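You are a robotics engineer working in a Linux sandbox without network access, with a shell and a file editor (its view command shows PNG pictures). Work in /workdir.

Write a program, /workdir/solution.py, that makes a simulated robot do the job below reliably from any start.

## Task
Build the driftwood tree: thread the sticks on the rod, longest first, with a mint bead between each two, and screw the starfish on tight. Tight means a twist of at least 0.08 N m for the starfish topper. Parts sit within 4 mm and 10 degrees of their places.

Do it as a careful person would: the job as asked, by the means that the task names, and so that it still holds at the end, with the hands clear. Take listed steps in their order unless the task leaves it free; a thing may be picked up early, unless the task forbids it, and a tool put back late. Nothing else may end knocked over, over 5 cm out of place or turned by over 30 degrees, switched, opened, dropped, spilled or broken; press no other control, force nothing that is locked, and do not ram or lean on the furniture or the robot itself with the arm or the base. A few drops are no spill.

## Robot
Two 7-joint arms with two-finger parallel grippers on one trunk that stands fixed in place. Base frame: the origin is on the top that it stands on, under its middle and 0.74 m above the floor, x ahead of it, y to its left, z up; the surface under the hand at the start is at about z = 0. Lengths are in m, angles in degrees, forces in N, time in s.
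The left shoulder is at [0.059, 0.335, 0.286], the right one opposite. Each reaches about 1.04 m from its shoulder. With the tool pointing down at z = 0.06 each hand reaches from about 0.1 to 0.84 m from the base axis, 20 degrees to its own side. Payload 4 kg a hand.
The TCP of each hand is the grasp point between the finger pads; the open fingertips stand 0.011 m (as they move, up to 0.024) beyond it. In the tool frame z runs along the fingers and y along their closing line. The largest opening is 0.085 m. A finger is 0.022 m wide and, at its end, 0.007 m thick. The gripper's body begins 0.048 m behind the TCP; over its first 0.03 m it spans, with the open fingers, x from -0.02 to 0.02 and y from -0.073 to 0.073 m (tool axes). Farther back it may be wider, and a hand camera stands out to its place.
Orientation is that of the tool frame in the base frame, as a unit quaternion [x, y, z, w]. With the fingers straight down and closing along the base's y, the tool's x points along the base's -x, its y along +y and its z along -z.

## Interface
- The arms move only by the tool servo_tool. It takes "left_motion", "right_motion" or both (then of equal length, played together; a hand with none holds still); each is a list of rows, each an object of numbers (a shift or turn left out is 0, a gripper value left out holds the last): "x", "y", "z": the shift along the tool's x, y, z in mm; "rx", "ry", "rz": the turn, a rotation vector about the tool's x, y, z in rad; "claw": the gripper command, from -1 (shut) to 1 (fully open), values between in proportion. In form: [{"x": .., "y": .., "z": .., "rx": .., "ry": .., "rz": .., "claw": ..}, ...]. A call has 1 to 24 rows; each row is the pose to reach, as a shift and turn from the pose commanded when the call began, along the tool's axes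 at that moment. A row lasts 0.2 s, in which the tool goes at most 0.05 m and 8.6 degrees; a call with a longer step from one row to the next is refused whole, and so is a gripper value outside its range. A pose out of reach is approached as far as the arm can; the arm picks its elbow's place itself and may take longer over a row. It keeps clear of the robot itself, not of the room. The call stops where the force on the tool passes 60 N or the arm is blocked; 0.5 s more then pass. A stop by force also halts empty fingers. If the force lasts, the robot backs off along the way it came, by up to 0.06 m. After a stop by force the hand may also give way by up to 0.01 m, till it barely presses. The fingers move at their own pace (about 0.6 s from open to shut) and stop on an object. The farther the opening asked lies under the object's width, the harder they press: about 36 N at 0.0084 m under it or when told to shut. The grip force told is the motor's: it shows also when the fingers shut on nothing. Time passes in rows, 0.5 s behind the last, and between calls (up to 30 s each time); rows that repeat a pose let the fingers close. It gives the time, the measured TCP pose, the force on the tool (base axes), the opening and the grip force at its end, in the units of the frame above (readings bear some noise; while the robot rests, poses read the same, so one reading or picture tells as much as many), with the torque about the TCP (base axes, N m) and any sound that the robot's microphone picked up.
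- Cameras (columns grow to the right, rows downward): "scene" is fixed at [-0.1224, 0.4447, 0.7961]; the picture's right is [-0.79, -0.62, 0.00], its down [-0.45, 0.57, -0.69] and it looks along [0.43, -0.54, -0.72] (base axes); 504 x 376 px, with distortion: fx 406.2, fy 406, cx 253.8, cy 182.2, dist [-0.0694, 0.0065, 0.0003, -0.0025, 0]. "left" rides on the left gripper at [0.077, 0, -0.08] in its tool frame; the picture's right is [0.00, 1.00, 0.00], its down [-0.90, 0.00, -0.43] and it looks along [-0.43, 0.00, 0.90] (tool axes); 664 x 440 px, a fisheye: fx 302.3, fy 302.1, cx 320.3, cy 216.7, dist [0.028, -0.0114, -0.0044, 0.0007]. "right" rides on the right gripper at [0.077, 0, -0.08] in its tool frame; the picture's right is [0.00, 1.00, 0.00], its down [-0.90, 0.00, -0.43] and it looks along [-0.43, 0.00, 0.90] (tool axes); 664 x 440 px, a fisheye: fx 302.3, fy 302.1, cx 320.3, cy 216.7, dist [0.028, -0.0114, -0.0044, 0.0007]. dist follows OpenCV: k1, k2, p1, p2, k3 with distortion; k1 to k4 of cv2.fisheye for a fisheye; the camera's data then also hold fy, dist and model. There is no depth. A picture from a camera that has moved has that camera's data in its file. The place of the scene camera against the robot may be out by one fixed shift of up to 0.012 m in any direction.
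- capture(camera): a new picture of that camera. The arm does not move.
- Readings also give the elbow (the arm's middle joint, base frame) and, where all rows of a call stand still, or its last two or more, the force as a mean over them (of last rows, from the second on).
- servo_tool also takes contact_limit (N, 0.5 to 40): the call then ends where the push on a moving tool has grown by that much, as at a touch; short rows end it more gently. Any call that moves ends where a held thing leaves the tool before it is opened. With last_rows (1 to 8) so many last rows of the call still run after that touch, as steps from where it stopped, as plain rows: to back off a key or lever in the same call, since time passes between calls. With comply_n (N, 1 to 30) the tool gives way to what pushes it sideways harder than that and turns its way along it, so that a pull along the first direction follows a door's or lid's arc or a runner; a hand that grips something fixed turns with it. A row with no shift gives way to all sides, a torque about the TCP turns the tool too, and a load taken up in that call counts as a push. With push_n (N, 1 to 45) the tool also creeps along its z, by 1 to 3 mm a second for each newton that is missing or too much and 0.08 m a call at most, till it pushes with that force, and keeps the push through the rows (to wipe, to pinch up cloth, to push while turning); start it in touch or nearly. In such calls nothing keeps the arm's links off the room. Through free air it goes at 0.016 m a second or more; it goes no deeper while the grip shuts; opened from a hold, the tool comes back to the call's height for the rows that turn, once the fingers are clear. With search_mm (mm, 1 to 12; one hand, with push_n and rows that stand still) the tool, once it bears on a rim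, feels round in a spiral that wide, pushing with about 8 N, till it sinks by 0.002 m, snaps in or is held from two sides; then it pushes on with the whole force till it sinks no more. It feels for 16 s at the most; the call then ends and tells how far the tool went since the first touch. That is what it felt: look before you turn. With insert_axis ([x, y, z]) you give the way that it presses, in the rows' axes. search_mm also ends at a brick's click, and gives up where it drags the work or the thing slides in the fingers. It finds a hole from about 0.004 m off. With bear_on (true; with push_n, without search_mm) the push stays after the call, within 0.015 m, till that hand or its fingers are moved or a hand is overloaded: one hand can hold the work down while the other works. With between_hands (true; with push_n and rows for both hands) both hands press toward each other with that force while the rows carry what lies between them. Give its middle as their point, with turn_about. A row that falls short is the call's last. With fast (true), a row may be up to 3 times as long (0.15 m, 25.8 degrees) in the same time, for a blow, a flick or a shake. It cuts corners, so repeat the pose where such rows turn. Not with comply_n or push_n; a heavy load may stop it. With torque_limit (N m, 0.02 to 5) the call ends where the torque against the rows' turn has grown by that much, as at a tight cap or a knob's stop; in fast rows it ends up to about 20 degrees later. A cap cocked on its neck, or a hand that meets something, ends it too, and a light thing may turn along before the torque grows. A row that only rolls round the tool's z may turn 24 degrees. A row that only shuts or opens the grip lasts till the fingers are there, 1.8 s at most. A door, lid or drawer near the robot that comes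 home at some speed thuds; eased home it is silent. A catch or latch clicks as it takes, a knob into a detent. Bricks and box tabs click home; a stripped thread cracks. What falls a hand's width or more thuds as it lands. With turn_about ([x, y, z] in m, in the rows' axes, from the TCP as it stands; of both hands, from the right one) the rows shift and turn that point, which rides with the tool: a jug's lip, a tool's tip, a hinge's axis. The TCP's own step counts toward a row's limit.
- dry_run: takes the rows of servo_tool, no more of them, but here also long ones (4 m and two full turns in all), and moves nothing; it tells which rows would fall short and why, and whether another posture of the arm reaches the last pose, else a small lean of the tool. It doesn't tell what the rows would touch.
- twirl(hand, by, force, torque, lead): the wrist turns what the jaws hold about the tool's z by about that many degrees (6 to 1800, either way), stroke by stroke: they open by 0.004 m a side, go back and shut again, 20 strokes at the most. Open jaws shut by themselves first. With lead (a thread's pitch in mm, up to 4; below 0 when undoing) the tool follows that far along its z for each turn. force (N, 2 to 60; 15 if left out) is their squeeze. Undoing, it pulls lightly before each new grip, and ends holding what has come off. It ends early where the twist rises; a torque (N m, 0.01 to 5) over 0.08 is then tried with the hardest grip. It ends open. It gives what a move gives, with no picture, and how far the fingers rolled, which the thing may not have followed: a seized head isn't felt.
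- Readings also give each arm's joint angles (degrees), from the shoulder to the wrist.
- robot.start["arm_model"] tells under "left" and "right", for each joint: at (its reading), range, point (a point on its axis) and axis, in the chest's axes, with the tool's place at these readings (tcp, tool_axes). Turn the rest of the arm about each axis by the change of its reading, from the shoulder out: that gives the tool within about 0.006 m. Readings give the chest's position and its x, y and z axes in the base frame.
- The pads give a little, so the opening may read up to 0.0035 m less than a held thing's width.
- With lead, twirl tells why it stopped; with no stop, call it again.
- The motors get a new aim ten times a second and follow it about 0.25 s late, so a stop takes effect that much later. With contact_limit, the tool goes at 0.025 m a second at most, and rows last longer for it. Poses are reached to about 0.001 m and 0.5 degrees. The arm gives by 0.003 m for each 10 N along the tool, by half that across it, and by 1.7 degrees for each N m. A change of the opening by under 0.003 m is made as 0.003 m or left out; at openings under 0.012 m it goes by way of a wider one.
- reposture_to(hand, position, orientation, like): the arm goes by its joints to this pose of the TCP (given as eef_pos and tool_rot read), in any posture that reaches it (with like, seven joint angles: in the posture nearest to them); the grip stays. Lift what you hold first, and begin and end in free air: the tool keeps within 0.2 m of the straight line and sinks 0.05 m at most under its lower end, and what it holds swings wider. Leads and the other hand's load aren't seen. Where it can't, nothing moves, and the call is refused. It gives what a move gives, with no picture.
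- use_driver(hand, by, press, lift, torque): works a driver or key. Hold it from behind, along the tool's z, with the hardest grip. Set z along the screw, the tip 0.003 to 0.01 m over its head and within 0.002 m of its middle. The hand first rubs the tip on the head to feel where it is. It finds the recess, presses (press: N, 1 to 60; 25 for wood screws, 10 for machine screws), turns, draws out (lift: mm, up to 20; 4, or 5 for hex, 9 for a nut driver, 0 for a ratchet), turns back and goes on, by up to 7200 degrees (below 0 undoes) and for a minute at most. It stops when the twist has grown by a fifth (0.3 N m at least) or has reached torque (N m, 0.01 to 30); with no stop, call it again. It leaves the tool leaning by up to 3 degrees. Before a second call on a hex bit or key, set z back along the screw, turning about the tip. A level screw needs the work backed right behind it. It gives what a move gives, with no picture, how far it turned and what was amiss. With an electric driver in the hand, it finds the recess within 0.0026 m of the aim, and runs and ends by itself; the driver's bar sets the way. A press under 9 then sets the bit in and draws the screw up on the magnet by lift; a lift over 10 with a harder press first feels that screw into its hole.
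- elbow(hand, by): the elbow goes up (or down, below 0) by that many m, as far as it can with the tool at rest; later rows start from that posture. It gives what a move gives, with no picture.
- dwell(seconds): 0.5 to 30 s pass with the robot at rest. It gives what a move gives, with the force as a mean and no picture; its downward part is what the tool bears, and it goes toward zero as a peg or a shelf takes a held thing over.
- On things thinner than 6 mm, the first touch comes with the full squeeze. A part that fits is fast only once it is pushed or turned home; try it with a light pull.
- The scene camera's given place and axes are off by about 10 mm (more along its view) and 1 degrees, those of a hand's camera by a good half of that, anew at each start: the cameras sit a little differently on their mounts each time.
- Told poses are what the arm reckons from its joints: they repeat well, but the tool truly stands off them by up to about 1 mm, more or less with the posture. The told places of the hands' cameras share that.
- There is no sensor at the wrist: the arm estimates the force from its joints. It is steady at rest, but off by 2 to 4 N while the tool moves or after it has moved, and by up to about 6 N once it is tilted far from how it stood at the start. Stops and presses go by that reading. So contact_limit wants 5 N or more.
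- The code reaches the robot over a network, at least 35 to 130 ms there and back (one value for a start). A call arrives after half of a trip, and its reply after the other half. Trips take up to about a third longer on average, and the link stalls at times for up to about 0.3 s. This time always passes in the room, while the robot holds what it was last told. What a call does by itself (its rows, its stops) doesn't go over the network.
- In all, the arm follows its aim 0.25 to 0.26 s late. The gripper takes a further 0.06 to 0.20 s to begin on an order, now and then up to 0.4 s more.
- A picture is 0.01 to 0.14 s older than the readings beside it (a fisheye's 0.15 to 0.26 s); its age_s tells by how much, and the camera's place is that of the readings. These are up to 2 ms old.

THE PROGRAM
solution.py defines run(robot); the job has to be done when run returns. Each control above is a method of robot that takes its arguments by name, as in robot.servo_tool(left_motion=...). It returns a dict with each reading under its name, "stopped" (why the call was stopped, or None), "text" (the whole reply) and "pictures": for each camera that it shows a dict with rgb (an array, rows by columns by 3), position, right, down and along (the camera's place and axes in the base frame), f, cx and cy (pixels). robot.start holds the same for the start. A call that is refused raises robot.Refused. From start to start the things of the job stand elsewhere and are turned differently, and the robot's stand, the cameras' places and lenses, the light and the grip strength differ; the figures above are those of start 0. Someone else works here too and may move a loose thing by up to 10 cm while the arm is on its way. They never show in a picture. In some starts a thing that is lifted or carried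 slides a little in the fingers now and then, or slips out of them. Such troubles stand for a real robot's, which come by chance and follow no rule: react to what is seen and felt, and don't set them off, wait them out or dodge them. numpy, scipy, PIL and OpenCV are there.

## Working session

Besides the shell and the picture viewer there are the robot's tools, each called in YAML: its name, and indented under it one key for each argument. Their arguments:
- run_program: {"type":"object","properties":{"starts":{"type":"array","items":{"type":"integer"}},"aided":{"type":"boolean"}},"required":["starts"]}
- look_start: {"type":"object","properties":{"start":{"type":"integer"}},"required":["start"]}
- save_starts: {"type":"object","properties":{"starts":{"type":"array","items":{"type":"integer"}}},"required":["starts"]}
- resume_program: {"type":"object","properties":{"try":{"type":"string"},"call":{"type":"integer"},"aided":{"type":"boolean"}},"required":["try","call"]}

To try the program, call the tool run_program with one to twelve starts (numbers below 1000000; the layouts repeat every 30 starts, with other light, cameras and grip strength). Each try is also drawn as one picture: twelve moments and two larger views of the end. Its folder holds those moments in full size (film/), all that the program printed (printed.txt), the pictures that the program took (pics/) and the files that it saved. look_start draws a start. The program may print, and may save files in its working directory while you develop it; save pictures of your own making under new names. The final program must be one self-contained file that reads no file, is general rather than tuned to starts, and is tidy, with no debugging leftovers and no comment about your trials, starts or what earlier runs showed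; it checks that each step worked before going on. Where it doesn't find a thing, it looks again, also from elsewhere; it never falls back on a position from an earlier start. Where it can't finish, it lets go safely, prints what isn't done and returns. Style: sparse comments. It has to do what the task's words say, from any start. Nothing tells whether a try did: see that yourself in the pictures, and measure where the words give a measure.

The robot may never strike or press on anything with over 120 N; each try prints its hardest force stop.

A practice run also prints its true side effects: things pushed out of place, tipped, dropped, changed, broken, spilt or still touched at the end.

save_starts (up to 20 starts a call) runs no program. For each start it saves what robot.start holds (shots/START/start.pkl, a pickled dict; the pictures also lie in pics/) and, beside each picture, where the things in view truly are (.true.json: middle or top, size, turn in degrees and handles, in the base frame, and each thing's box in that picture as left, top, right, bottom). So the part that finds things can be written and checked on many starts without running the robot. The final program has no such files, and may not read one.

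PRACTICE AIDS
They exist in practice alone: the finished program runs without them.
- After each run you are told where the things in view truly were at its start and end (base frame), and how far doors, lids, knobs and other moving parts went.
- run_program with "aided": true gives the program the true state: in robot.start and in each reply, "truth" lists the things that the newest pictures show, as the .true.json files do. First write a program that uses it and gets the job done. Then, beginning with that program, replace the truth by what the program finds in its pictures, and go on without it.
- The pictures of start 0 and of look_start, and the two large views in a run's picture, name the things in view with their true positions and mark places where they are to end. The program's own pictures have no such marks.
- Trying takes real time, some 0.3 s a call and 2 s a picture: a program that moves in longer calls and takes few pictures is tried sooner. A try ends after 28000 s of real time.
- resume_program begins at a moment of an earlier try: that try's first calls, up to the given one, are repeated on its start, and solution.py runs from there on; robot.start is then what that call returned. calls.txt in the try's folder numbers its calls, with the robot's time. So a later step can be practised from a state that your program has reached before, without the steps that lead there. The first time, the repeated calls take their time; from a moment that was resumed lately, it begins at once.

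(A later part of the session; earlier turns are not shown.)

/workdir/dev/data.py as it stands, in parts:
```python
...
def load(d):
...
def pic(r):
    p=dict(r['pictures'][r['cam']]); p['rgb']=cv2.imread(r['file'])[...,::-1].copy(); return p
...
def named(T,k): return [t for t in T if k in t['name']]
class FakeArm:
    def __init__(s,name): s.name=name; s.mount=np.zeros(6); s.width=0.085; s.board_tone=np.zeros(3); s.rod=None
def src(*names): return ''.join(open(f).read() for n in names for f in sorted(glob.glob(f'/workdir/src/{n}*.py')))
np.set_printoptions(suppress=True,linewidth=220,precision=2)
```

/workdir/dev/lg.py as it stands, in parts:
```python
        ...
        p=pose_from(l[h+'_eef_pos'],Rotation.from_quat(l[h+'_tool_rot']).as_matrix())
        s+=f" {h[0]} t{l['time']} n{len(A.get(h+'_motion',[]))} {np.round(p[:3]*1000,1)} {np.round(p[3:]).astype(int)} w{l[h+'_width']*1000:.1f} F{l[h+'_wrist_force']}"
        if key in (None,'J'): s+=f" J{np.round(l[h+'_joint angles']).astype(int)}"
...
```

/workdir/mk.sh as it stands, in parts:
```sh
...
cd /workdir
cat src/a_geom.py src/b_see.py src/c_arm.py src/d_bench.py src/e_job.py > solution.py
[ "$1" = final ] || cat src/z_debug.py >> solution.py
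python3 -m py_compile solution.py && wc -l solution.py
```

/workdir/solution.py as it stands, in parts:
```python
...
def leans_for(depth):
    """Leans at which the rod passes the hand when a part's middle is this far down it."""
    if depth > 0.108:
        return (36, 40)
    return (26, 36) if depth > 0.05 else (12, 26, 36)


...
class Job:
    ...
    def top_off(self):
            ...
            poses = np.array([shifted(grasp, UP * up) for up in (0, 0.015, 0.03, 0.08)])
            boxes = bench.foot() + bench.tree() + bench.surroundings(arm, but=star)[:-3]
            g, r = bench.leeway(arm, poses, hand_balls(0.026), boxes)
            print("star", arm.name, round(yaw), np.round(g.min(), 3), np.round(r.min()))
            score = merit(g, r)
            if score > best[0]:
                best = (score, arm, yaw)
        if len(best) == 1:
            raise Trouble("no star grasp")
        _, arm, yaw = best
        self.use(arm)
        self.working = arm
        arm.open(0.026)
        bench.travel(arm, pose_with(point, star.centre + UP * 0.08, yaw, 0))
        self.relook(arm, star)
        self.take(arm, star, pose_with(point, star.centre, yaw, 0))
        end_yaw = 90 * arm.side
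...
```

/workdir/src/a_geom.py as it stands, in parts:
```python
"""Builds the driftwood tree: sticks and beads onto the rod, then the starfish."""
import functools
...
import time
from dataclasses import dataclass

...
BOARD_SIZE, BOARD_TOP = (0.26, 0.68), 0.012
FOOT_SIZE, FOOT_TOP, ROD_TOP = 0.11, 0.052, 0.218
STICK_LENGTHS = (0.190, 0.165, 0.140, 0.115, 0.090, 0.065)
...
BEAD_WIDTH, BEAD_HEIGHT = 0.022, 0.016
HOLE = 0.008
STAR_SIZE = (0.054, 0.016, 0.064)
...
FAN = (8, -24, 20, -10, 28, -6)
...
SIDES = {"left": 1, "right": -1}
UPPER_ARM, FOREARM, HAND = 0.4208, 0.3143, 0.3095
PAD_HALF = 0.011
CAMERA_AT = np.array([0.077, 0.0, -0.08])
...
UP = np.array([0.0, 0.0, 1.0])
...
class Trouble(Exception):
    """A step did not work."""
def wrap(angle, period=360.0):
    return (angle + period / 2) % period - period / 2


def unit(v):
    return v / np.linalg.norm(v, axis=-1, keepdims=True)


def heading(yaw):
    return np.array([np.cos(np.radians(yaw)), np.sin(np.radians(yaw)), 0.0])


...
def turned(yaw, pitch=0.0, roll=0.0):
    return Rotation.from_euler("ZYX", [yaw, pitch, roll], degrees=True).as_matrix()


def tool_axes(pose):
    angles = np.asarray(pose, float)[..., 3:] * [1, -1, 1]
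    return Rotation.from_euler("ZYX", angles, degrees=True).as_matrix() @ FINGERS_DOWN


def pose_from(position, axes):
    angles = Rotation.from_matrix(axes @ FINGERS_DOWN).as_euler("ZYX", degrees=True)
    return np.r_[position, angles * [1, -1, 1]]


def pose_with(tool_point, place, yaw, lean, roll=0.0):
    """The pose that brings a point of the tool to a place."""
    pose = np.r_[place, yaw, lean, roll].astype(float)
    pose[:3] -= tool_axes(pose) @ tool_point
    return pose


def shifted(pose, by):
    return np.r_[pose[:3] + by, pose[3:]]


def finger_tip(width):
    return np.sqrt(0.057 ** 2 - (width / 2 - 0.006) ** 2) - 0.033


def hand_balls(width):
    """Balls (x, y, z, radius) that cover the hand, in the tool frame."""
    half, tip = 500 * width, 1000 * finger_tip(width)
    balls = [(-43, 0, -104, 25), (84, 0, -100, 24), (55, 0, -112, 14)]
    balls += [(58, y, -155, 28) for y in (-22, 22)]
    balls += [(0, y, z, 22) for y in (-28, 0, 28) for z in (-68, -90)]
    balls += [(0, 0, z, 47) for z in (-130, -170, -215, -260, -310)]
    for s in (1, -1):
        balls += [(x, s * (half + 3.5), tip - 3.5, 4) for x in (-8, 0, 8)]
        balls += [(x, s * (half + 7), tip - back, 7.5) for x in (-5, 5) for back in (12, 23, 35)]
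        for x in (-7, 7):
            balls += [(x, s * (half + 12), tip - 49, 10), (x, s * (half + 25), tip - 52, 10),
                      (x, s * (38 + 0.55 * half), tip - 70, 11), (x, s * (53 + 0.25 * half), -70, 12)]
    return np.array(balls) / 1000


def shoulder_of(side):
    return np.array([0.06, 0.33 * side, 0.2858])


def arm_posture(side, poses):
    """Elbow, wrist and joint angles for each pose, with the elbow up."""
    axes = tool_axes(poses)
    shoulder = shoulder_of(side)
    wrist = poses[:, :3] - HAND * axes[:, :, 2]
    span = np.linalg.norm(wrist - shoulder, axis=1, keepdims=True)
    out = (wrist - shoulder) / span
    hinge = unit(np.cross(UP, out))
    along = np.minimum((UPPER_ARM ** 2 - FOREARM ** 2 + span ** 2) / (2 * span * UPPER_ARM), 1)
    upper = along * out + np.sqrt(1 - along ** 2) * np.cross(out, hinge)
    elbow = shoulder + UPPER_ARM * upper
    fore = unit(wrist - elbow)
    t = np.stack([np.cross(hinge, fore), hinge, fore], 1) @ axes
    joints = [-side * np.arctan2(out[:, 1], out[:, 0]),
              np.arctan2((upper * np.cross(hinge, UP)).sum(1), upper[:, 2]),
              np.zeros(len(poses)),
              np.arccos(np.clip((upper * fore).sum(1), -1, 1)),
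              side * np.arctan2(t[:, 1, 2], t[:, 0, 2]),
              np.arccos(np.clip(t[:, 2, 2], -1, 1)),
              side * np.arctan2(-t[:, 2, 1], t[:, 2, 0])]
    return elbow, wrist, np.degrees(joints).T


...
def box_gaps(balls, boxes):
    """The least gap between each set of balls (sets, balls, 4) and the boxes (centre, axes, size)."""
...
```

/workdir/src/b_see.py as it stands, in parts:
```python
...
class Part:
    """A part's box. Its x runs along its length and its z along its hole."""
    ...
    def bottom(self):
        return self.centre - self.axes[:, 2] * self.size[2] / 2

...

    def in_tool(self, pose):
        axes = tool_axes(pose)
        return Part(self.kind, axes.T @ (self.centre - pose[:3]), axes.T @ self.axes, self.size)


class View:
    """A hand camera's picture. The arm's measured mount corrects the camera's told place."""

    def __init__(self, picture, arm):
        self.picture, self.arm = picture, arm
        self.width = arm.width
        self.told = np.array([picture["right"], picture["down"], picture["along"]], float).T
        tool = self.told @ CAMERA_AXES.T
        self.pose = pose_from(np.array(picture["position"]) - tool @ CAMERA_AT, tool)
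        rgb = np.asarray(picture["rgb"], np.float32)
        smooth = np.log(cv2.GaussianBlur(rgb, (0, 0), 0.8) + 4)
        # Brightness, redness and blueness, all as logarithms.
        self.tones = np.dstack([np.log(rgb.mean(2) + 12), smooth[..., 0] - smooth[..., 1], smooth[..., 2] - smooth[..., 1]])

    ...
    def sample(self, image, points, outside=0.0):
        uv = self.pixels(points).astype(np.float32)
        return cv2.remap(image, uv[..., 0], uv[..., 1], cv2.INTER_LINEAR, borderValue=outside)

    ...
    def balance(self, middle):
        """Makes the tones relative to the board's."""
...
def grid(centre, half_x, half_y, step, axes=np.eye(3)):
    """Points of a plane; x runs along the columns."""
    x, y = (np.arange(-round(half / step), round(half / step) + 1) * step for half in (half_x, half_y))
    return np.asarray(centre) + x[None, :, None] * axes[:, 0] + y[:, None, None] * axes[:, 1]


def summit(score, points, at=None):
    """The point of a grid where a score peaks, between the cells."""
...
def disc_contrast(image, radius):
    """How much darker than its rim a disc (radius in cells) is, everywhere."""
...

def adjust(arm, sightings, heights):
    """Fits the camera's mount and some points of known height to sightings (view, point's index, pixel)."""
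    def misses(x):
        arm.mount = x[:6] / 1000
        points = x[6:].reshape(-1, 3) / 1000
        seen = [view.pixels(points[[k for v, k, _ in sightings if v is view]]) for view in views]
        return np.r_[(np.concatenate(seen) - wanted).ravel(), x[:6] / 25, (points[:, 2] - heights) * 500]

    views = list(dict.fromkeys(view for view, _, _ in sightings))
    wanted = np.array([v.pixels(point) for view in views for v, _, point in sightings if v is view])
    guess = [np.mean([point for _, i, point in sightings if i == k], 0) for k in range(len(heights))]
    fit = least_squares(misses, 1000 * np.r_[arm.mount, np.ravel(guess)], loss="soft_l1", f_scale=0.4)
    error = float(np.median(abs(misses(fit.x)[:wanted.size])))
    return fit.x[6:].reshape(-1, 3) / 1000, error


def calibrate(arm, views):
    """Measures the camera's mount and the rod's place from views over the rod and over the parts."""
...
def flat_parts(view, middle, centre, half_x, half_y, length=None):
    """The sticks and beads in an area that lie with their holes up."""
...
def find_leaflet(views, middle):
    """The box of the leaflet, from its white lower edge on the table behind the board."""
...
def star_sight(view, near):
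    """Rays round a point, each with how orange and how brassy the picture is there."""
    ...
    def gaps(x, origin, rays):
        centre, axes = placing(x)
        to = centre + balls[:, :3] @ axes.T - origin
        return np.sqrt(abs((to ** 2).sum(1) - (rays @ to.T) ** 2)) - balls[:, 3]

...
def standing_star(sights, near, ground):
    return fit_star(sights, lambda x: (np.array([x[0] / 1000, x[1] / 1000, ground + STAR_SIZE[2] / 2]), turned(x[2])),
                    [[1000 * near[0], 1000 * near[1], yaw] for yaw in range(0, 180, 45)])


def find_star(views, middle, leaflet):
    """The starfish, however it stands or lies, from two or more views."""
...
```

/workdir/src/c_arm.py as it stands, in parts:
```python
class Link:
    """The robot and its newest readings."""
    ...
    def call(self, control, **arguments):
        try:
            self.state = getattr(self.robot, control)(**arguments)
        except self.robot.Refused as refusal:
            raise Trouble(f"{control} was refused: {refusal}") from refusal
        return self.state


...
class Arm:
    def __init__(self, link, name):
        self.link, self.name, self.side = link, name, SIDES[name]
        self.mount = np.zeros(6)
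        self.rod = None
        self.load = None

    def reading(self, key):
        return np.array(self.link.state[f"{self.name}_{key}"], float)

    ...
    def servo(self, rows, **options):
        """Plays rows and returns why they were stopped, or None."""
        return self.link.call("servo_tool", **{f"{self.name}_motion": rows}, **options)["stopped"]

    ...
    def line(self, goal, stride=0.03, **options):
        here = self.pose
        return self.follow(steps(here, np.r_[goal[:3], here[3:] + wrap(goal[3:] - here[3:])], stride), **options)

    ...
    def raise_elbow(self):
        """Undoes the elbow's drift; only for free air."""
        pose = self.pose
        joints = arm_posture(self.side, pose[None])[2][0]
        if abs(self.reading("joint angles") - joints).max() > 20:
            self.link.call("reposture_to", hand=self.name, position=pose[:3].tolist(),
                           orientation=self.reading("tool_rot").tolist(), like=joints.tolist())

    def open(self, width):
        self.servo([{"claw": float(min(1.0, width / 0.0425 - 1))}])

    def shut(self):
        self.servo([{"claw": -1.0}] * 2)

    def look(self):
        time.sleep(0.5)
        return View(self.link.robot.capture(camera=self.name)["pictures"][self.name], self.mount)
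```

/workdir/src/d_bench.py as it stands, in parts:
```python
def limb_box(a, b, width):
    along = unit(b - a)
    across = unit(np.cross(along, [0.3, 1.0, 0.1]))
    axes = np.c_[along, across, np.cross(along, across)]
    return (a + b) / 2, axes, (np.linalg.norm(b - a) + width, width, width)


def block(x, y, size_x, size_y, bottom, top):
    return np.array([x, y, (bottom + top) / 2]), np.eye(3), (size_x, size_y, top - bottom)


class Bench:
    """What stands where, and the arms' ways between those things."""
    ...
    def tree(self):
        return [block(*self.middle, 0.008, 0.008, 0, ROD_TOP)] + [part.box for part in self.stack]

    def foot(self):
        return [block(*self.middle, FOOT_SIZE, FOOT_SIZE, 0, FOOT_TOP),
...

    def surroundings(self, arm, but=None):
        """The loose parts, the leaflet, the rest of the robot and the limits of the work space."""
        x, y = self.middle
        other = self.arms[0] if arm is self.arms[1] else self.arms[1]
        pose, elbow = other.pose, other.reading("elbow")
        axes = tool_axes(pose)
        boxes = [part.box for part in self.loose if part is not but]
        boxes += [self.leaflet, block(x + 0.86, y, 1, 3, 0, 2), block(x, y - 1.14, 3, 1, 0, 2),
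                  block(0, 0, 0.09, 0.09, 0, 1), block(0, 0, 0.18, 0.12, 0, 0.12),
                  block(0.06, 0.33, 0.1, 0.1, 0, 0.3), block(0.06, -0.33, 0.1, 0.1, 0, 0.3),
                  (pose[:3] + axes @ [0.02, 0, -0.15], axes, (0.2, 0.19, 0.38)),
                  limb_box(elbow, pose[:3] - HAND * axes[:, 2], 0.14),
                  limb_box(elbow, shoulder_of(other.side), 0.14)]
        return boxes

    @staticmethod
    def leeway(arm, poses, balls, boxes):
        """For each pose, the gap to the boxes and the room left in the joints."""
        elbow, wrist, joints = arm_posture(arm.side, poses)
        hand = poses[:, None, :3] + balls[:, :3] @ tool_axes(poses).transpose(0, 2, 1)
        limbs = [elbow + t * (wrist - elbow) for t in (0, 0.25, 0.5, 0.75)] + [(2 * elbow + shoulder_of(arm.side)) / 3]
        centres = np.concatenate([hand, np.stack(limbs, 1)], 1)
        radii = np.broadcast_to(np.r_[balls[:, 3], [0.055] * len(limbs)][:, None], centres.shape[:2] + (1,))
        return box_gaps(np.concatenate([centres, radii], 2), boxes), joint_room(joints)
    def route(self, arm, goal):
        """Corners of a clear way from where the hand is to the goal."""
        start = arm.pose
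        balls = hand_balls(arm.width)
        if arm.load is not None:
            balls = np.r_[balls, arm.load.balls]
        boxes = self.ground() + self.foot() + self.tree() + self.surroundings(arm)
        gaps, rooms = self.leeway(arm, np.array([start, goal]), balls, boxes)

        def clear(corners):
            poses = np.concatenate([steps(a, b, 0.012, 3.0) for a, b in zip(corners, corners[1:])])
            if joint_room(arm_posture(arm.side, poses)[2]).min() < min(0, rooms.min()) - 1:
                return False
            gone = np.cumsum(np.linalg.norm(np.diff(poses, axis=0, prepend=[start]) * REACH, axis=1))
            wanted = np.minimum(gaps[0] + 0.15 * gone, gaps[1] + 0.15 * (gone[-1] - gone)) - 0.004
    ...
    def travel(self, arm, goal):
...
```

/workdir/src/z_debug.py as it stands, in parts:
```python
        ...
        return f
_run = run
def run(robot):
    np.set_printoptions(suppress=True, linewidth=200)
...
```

View /workdir/view/a.png

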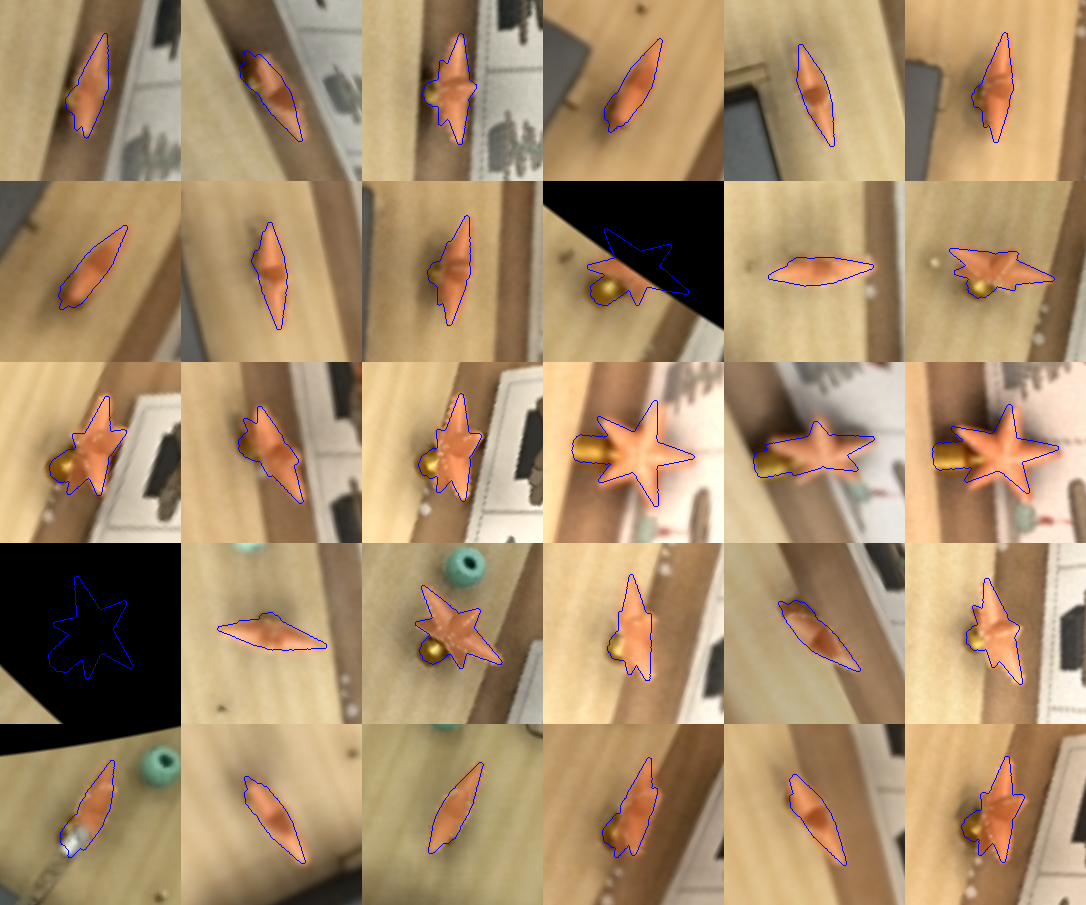

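```bash
cd /workdir; cat > dev/ed.py <<'EOF'
def sub(f,a,b):
    f='/workdir/src/'+f; s=open(f).read(); assert a in s,(f,a); open(f,'w').write(s.replace(a,b))
def rep(f,a,b,new):
    f='/workdir/src/'+f; s=open(f).read(); i=s.index(a); open(f,'w').write(s[:i]+new+(s[s.index(b,i+1):] if b else ''))
A,B,C,D,E,Z='a_geom.py','b_see.py','c_arm.py','d_bench.py','e_job.py','z_debug.py'
EOF
python3 - <<'EOF'
import sys; sys.path.insert(0,'dev')
from ed import *
sub(A,"balls = [(-43, 0, -104, 25), (84, 0, -100, 24), (55, 0, -112, 14)]","balls = [(-43, 0, -104, 25), (86, -9, -103, 20), (86, 9, -103, 20), (55, 0, -112, 14)]")
sub(B,'''        smooth = np.log''','''        rgb[..., 0] += 4 * np.clip(rgb[..., 0] - 247, 0, None)  # clipped red was brighter still
        smooth = np.log''')
sub(B,'rgb = np.asarray(picture["rgb"], np.float32)','rgb = np.array(picture["rgb"], np.float32)')
sub(B,'''def adjust(''','''def hole_near(view, part, reach):
    """A point on the line of sight to a part's hole, even from low down, or None."""
    step = 0.0004
    sight = unit(view.origin - part.top)
    across = unit(np.cross(part.axes[:, 2], sight))
    squash = max(sight @ part.axes[:, 2], 0.3)
    points = grid(part.top, 0.014, reach / squash + 0.008, step, np.c_[across, np.cross(sight, across) * squash])
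    light = view.sample(view.tones, points)[..., 0]
    soft = cv2.blur(light, (5, 5))
    rim = np.min([np.roll(soft, np.round(16 * heading(a)[:2]).astype(int), (0, 1)) for a in range(0, 360, 45)], 0)
    score = disc_contrast(light, HOLE / 2 / step) * (cv2.dilate(rim - soft, np.ones((7, 7))) > 0.15)
    point, contrast = summit(score[18:-18, 18:-18], points[18:-18, 18:-18])
    return point if contrast > 0.15 else None


def adjust(''')
sub(B,'''    def in_tool(self, pose):
        axes = tool_axes(pose)
        return Part(self.kind, axes.T @ (self.centre - pose[:3]), axes.T @ self.axes, self.size)
''','''    def in_tool(self, pose):
        axes = tool_axes(pose)
        return replace(self, centre=axes.T @ (self.centre - pose[:3]), axes=axes.T @ self.axes)

    def in_room(self, pose):
        axes = tool_axes(pose)
        return replace(self, centre=pose[:3] + axes @ self.centre, axes=axes @ self.axes)
''')
sub(A,"import dataclass","import dataclass, replace")
sub(C,'''        return View(self.link.robot.capture(camera=self.name)["pictures"][self.name], self.mount)''','''        return View(self.link.robot.capture(camera=self.name)["pictures"][self.name], self)''')
sub(C,"        self.rod = None\n","        self.board_tone = np.zeros(3)\n        self.rod = None\n")
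rep(D,"    def surroundings","    @staticmethod",'''    def surroundings(self, but=None):
        """The loose parts, the leaflet, the robot's stand and the limits of the work space."""
        x, y = self.middle
        return [part.box for part in self.loose if part is not but] + [
            self.leaflet, block(x + 0.86, y, 1, 3, 0, 2), block(x, y - 1.14, 3, 1, 0, 2),
            block(0, 0, 0.09, 0.09, 0, 1), block(0, 0, 0.18, 0.12, 0, 0.12),
            block(0.06, 0.33, 0.1, 0.1, 0, 0.3), block(0.06, -0.33, 0.1, 0.1, 0, 0.3)]

    def other(self, arm):
        return self.arms[0] if arm is self.arms[1] else self.arms[1]

''')
sub(D,"self.tree() + self.surroundings(arm)","self.tree() + self.surroundings() + arm_boxes(self.other(arm))")
sub(D,"def block(",'''def arm_boxes(arm):
    pose, elbow = arm.pose, arm.reading("elbow")
    axes = tool_axes(pose)
    return [(pose[:3] + axes @ [0, 0, -0.03], axes, (0.04, 0.15, 0.11)),
            (pose[:3] + axes @ [0.025, 0, -0.21], axes, (0.17, 0.11, 0.26)),
            limb_box(elbow, pose[:3] - HAND * axes[:, 2], 0.14), limb_box(elbow, shoulder_of(arm.side), 0.14)]


def block(''')
EOF
cat > src/e_job.py <<'EOF'
@dataclass
class Grasp:
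    """A way to take a part: a point of the tool meets a point of the part (in its axes)."""
    arm: Arm
    part: Part
    yaw: float
    lean: float
    tool_point: np.ndarray
    width: float
    slack: float = 0.014
    part_point: tuple = (0.0, 0.0, 0.0)
    roll: float = 0.0

    @property
    def pose(self):
        return pose_with(self.tool_point, self.part.centre + self.part.axes @ self.part_point,
                         self.yaw, self.lean, self.roll)


def pad_point(lean, width, rise):
    """A point between the pads that lies a given rise above their lowest corner."""
    angle = np.radians(abs(lean))
    x = 0.0045 * abs(lean) / 36
    z = finger_tip(width) - (rise - (PAD_HALF - x) * np.sin(angle)) / np.cos(angle)
    return np.array([np.copysign(x, lean), 0.0, z])


def leans_for(depth):
    """Leans at which the rod passes the hand when a part's middle is this far down it."""
    if depth > 0.108:
        return (36, 40)
    return (26, 36, 40) if depth > 0.05 else (12, 26, 36, 40)


def upright_pose(load, place, yaw):
    """The pose that stands what the hand holds upright on a place."""
    axes = turned(yaw) @ load.axes.T
    return pose_from(place - axes @ load.bottom, axes)


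def column(pose, height):
    return np.array([shifted(pose, UP * height * share) for share in (0, 0.2, 0.5, 1)])


def merit(gaps, rooms, enough=0.015):
    if gaps.min() < 0.001 or rooms.min() < 0:
        return -np.inf
    return 2 * min(gaps.min() / enough, 1) + min(rooms.min() / 25, 1)


class Job:
    def __init__(self, robot):
        self.link = Link(robot)
        self.arms = [Arm(self.link, name) for name in SIDES]
        self.bench = Bench(self.arms)

    # Looking

    def look(self, arm):
        return arm.look().balance(self.bench.middle)

    def find_bench(self):
        for arm in self.arms:
            x, y, z = arm.pose[:3]
            arm.line(np.array([x, y, max(z, 0.35), 15 * arm.side, 0, 0]))
        for x, y, z in ((0.33, 0.22, 0.36), (0.36, 0.17, 0.42), (0.3, 0.27, 0.44)):
            views = []
            for arm in self.arms:
                arm.line(np.array([x, y * arm.side, z, 90 * arm.side, -25, 0]))
                arm.raise_elbow()
                views.append(arm.look())
            feet = [foot for foot in map(find_foot, views) if foot is not None]
            if feet:
                self.bench.middle = np.mean(feet, 0)[:2]
                views = [view.balance(self.bench.middle) for view in views]
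                self.bench.leaflet = find_leaflet(views, self.bench.middle)
                return views
        raise Trouble("the slate foot is nowhere to be seen")

    def circle_rod(self, arm):
        self.clear_for(arm)
        views = []
        for yaw, lean, way in ((70, -15, -90), (110, -25, 0), (140, -8, 180), (190, -15, 90)):
            place = np.r_[self.bench.middle, ROD_TOP + 0.135] + 0.015 * heading(way * arm.side)
            self.bench.travel(arm, pose_with(CAMERA_AT, place, yaw * arm.side, lean))
            views.append(self.look(arm))
        return views

    def get_bearings(self):
        views = self.find_bench()
        for arm in reversed(self.arms):
            views += self.circle_rod(arm)
            calibrate(arm, [view for view in views if view.arm is arm])
            self.bench.middle = arm.rod.copy()
        self.bench.leaflet = find_leaflet(views, self.bench.middle)
        self.take_stock(views)

    def take_stock(self, views):
        bench = self.bench
        sightings = [(view, part) for view in views
                     for part in flat_parts(view, bench.middle, bench.middle - [0.02, 0], 0.19, 0.44)]
        sightings.sort(key=lambda s: (not s[1].sure, -unit(s[0].origin - s[1].centre)[2]))
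        star = find_star(views, bench.middle, bench.leaflet)
        bench.loose = [star] if star else []
        for _, part in sightings:
            taken = [other.box for other in bench.loose] + bench.tree() + [bench.leaflet]
            if box_gaps(np.r_[part.centre, 0.004][None, None], taken)[0] > 0:
                bench.loose.append(part)
        TRACE("stock", self)

    def look_round(self, turn):
        views = []
        for arm in self.arms:
            self.clear_for(arm)
            place = np.r_[self.bench.middle + [0.05 - 0.02 * (turn % 2), (0.17 - 0.05 * (turn % 3)) * arm.side], 0.45]
            self.bench.travel(arm, pose_with(CAMERA_AT, place, (90 + 30 * (turn % 3)) * arm.side, -25))
            arm.open(0.085)
            views.append(self.look(arm))
        self.take_stock(views)

    # Moving

    def park(self, arm):
        goal = np.array([0.38, self.bench.middle[1] + 0.45 * arm.side, 0.26, 90 * arm.side, 0, 0])
        if np.linalg.norm(arm.pose[:3] - goal[:3]) > 0.02:
            self.bench.travel(arm, goal)
            arm.raise_elbow()

    def clear_for(self, arm):
        self.park(self.bench.other(arm))

    def grasp_merit(self, grasp):
        bench = self.bench
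        boxes = bench.foot() + bench.tree() + bench.surroundings(but=grasp.part)
        own_side = grasp.arm.side * (grasp.part.centre[1] - bench.middle[1]) > 0
        balls = hand_balls(grasp.width + grasp.slack)
        return merit(*bench.leeway(grasp.arm, column(grasp.pose, 0.07), balls, boxes)) + 0.5 * own_side

    def find_again(self, view, part):
        if part.kind == "starfish":
            found, misfit = standing_star([star_sight(view, part.centre)], part.centre, part.bottom[2])
            print("  star misfit", round(misfit, 2))
            near = [found] if misfit < 0.6 else []
        else:
            near = flat_parts(view, self.bench.middle, part.centre[:2], 0.02, 0.02, part.size[0])
        for found in near:
            if found.kind == part.kind and np.linalg.norm(found.centre - part.centre) < 0.01:
                return found
        raise Trouble(f"the {part.kind} is no longer where it was")

    def pick(self, grasp):
        arm, part = grasp.arm, grasp.part
        self.clear_for(arm)
        hover = shifted(grasp.pose, UP * 0.07)
        arm.open(grasp.width + grasp.slack)
        self.bench.travel(arm, hover)
        found = self.find_again(self.look(arm), part)
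        TRACE("found", self, arm, found)
        if part.kind != "bead":
            grasp.yaw += wrap(found.yaw - part.yaw, 180)
        part.centre, part.axes = found.centre, turned(grasp.yaw)
        try:
            arm.line(shifted(grasp.pose, UP * (part.size[2] + 0.003)), stride=0.02)
            arm.line(shifted(grasp.pose, UP * 0.004), stride=0.005, contact_limit=8)
            arm.line(grasp.pose, stride=0.0015, contact_limit=8)
            view = self.look(arm)
            if part.kind == "starfish":
                TRACE("again", self, arm, self.find_again(view, part))
            else:
                hole = hole_near(view, part, 0.004)
                if hole is None or abs(hole - part.top)[2] > 0.0018:
                    raise Trouble(f"the {part.kind} is no longer where it was")
                print("  at grasp", np.round((hole - part.top) * 1000, 1), np.round((view.pose - grasp.pose)[:3] * 1000, 1))
                part.centre = part.centre + hole - part.top
            arm.shut()
            print("  shut", arm.width)
            if abs(arm.width - grasp.width) > 0.005:
                arm.open(grasp.width + grasp.slack)
                raise Trouble(f"the fingers missed the {part.kind}")
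        except Trouble:
            arm.line(hover)
            raise
        arm.load = part.in_tool(view.pose)
        arm.load.centre[1] = 0
        self.bench.loose.remove(part)
        self.check_load(arm)
        if arm.line(hover, stride=0.015):
            raise Trouble(f"the {part.kind} did not come up")

    def check_load(self, arm):
        view = self.look(arm)
        held = arm.load.in_room(view.pose)
        if held.kind != "starfish":
            hole = hole_near(view, held, 0.008)
            if hole is None:
                raise Trouble(f"the {held.kind} does not sit well in the fingers")
            print("  hole moved", np.round((hole - held.top) @ turned(view.pose[3]) * 1000, 1), arm.width)
            held.centre += hole - held.top
            arm.load = held.in_tool(view.pose)
        TRACE("held", self, arm, held)

    def put_down(self, arm):
        bench = self.bench
        boxes = bench.foot() + bench.tree() + bench.surroundings()
        balls = np.r_[hand_balls(arm.width + 0.014), arm.load.balls]
        spots = grid([*bench.middle, BOARD_TOP], 0.1, 0.3, 0.025).reshape(-1, 3)
        free = box_gaps(np.c_[spots + UP * 0.03, np.zeros(len(spots))][:, None], boxes)
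        poses = [upright_pose(arm.load, spot, yaw) for spot in spots[np.argsort(-free)[:40]] for yaw in range(0, 360, 30)]
        goal = max(poses, key=lambda pose: merit(*bench.leeway(arm, column(pose, 0.06), balls, boxes), enough=0.04)
                   - 2 * np.linalg.norm(pose[:2] - arm.pose[:2]))
        bench.travel(arm, shifted(goal, UP * 0.06))
        arm.line(shifted(goal, UP * 0.015), stride=0.015)
        arm.line(shifted(goal, -UP * 0.001), stride=0.0015, contact_limit=6)
        arm.open(arm.width + 0.014)
        arm.load = None
        arm.line(shifted(goal, UP * 0.08))

    # Building

    def plan_layer(self, parts, seat, fan):
        """The best grasp of one of the parts, and the hand's yaw at the rod."""
        bench = self.bench
        _, width, height = parts[0].size
        ends = np.arange(0, 360, 15) if fan is None else np.array([90, 270]) + fan
        options = []
        for arm, lean in itertools.product(self.arms, leans_for(ROD_TOP - seat - height / 2)):
            point = pad_point(lean, width, height / 2 - 0.0013)
            lows = [pose_with(point, [*arm.rod, seat + height / 2], yaw, lean) for yaw in ends]
            at_rod = np.array([merit(*bench.leeway(arm, column(low, ROD_TOP + 0.03 - seat), hand_balls(width + 0.014),
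                                                   bench.surroundings()), enough=0.03) for low in lows])
            for part in parts:
                for yaw in ends if fan is None else (part.yaw, part.yaw + 180):
                    grasp = Grasp(arm, part, yaw, lean, point, width)
                    scores = at_rod - abs(wrap(ends - yaw)) / 300 - lean / 100
                    options.append((self.grasp_merit(grasp) + scores.max(), grasp, ends[scores.argmax()]))
        score, grasp, yaw = max(options, key=lambda option: option[0])
        if score == -np.inf:
            raise Trouble(f"no hand can get at the {parts[0].kind}")
        print("plan", len(bench.stack), grasp.part.kind, round(score, 2), grasp.arm.name, np.round([grasp.yaw, grasp.lean, yaw]), self.link.state["time"])
        return grasp, yaw

    def add_layer(self):
        bench = self.bench
        level, is_bead = divmod(len(bench.stack), 2)
        seat = FOOT_TOP + sum(part.size[2] for part in bench.stack)
        parts = [part for part in bench.loose if part.size[0] == (BEAD_WIDTH if is_bead else STICK_LENGTHS[level])]
        if not parts:
            raise Trouble("the next part is not in view")
        grasp, yaw = self.plan_layer(parts, seat, None if is_bead else FAN[level])
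        arm = grasp.arm
        self.pick(grasp)

        def at(z):
            return upright_pose(arm.load, np.r_[arm.rod, z], yaw)
        bench.travel(arm, at(ROD_TOP + 0.025))
        arm.line(at(ROD_TOP + 0.012), stride=0.008)
        self.check_load(arm)
        arm.line(at(ROD_TOP + 0.003), stride=0.003, contact_limit=6)
        stopped = arm.line(at(ROD_TOP - 0.008), stride=0.001, contact_limit=6)
        print("  enter", stopped and stopped[:70], np.round((arm.pose - at(ROD_TOP))[:3] * 1000, 1), arm.reading("wrist_force"))
        if stopped:
            self.check_load(arm)
            arm.servo([{}] * 3, push_n=5, search_mm=6, insert_axis=(tool_axes(arm.pose).T @ -UP).tolist())
            off = (arm.pose - at(ROD_TOP))[:3]
            print("  search", np.round(off @ turned(yaw) * 1000, 1), arm.reading("wrist_force"))
            if off[2] > -0.015:
                arm.line(at(ROD_TOP + 0.025))
                raise Trouble("no hole")
            arm.load.centre -= tool_axes(arm.pose).T @ (off * [1, 1, 0])
        stopped = arm.line(at(seat + 0.004), stride=0.008, contact_limit=10)
        print("  slide", stopped and stopped[:70], np.round((arm.pose - at(seat))[:3] * 1000, 1), arm.reading("wrist_force"), arm.width)
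        stopped = arm.line(at(seat), stride=0.001, contact_limit=6)
        print("  seat", stopped and stopped[:70], np.round((arm.pose - at(seat))[:3] * 1000, 1), arm.reading("wrist_force"), arm.width)
        arm.open(grasp.width + grasp.slack)
        top = at(ROD_TOP + 0.025)
        bench.stack.append(arm.load.in_room(at(seat)))
        arm.load = None
        arm.line(top)

    def twist(self, arm):
        return self.link.call("dwell", seconds=0.6)[arm.name + "_torque"][2]

    def top_off(self):
        bench = self.bench
        stars = [p for p in bench.loose if p.kind == "starfish" and p.axes[2, 2] > 0.97]
        grasps = [Grasp(arm, star, star.yaw + turn, 0, np.zeros(3), STAR_SIZE[1], slack=0.01)
                  for star in stars for arm in self.arms for turn in (0, 180)]
        grasp = max(grasps, key=self.grasp_merit, default=None)
        if not grasp or self.grasp_merit(grasp) == -np.inf:
            raise Trouble("no star grasp")
        arm = grasp.arm
        print("plan star", arm.name, round(grasp.yaw), self.grasp_merit(grasp))
        self.pick(grasp)

        def at(z):
            return upright_pose(arm.load, np.r_[arm.rod, z], 90 * arm.side)
        bench.travel(arm, at(ROD_TOP + 0.025))
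        arm.line(at(ROD_TOP + 0.012), stride=0.008)
        self.check_load(arm)
        arm.line(at(ROD_TOP + 0.002), stride=0.003, contact_limit=6)
        stopped = arm.line(at(ROD_TOP - 0.0055), stride=0.0007, contact_limit=6)
        print("  enter", stopped and stopped[:70], np.round((arm.pose - at(ROD_TOP))[:3] * 1000, 1), arm.reading("wrist_force"))
        TRACE("held", self, arm, arm.load.in_room(arm.pose))
        arm.load = None
        count = 18 if arm.side < 0 else 8
        for stroke in range(12):
            stopped = arm.servo([{"rz": np.radians(7.5 * i), "z": i / 48} for i in range(1, count + 1)], torque_limit=0.45)
            a = self.twist(arm)
            f = arm.reading("wrist_force")
            arm.open(0.08)
            b = self.twist(arm)
            print("  stroke", stroke, bool(stopped), round(a - b, 2), np.round(arm.pose * [1000, 1000, 1000, 1, 1, 1], 1), f, arm.reading("joint angles")[6])
            if a - b > 0.15 and stopped:
                break
            arm.servo([{"rz": -np.radians(20 * i)} for i in range(1, 10)])
            arm.shut()
            count = 24
        arm.line(shifted(arm.pose, UP * 0.08))
        self.look(arm)

    def insist(self, step):
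        for turn in range(4):
            try:
                return step()
            except Trouble as trouble:
                print("TROUBLE", trouble, self.link.robot.count)
                last = trouble
            for arm in self.arms:
                if arm.load is not None and arm.width > 0.008:
                    self.put_down(arm)
                arm.load = None
            self.look_round(turn)
        raise last

    def run(self):
        self.get_bearings()
        while len(self.bench.stack) < 2 * len(STICK_LENGTHS) - 1:
            self.insist(self.add_layer)
        self.insist(self.top_off)
        for arm in self.arms:
            self.park(arm)
        print("done")


def run(robot):
    Job(robot).run()
EOF
python3 - <<'EOF'
import sys; sys.path.insert(0,'/workdir/dev')
from ed import *
sub(Z,"_run = run\n",'''def TRACE(what, job, arm=None, part=None):
    spy = job.link.robot
    if what == "stock":
        print("  #%d stock" % spy.count, " ".join("%s%d(%d,%d%s)" % (p.kind[:3], p.size[0] * 1000, *(p.centre[:2] - job.bench.middle) * 1000, "" if p.axes[2, 2] > 0.97 else ",T%d" % np.degrees(np.arccos(p.axes[2, 2]))) for p in sorted(job.bench.loose, key=lambda p: p.size[0])))
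        return
    T = [t for t in spy.log[-1].get("truth", []) if part.kind in t["name"]]
    feet = [t for t in spy.everything if "foot" in t["name"]]
    if not T or not feet:
        return
    t = min(T, key=lambda t: np.linalg.norm(t["centre"] - part.centre))
    e = (t["centre"] - part.centre + np.r_[arm.rod - feet[0]["centre"][:2], 0]) @ turned(arm.pose[3])
    print("  #%d %s: true-est" % (spy.count, what), np.round(e * 1000, 1), "yaw", "-" if part.kind == "bead" else round(wrap(t["yaw"] - part.yaw, 180)), "tilt", t["tilt"])
_run = run
''')
EOF
cat > dev/t6.py <<'EOF'
import sys; sys.path.insert(0,'dev')
from data import *; exec(src('a','b'))
C=load('runs/015_start0'); b=np.array([0.268,-0.02]); A={h:FakeArm(h) for h in SIDES}
for h in SIDES: calibrate(A[h],[View(pic(c),A[h]).balance(b) for c in C if c['cam']==h and c['n']<47]); print(A[h].mount*1000,A[h].rod*1000)
for c in C:
    if c['n']<47: continue
    a=A[c['cam']]; a.width=c[a.name+'_width']; v=View(pic(c),a).balance(b)
    t=min(named(c['truth'],'stick')+named(c['truth'],'bead'),key=lambda t:np.linalg.norm(t['centre']-v.pose[:3])); k='stick' if 'stick' in t['name'] else 'bead'
    p=Part(k,np.array(t['centre']),turned(t['yaw']),t['size'])
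    if c['where'][-2]=='relook': print(c['n'],[(f.kind,np.round((f.centre-p.centre)*1000,1),round(wrap(f.yaw-p.yaw,180),1)) for f in flat_parts(v,b,p.centre[:2],0.02,0.02,p.size[0])])
    elif np.linalg.norm(t['centre']-v.pose[:3])<0.03: h=hole_near(v,p,0.008); print(c['n'],k,None if h is None else (h-p.top)*1000)
EOF
python3 dev/t6.py; ./mk.sh
```

```text
[  0.31  -2.18 -10.29  -3.51 -10.24   7.79] [267.12 -19.93]
[-2.27  3.62 10.35 -9.37  2.55 -0.69] [267.58 -20.01]
50 [('stick', array([-1.2,  0.2, -0.5]), 1.5)]
56 stick [-1.35 -0.07 -0.1 ]
61 stick [-0.66 -0.06  0.13]
75 [('bead', array([ 0.1, -0.5,  0. ]), -90.0)]
81 bead [-0.32 -0.12  0.2 ]
86 bead [-0.33 -0.06  0.4 ]
100 [('stick', array([ 0.6,  0.6, -0.5]), 1.5)]
106 stick [ 1.13  0.08 -0.36]
111 stick [ 1.12 -0.39 -0.3 ]
124 [('bead', array([-0. , -0.8,  0. ]), -84.0)]
130 bead [-0.18  0.09  0.35]
135 bead [-0.43 -0.38 -0.42]
149 [('stick', array([-2.7,  0.1, -0.5]), 1.2)]
1167 solution.py
```

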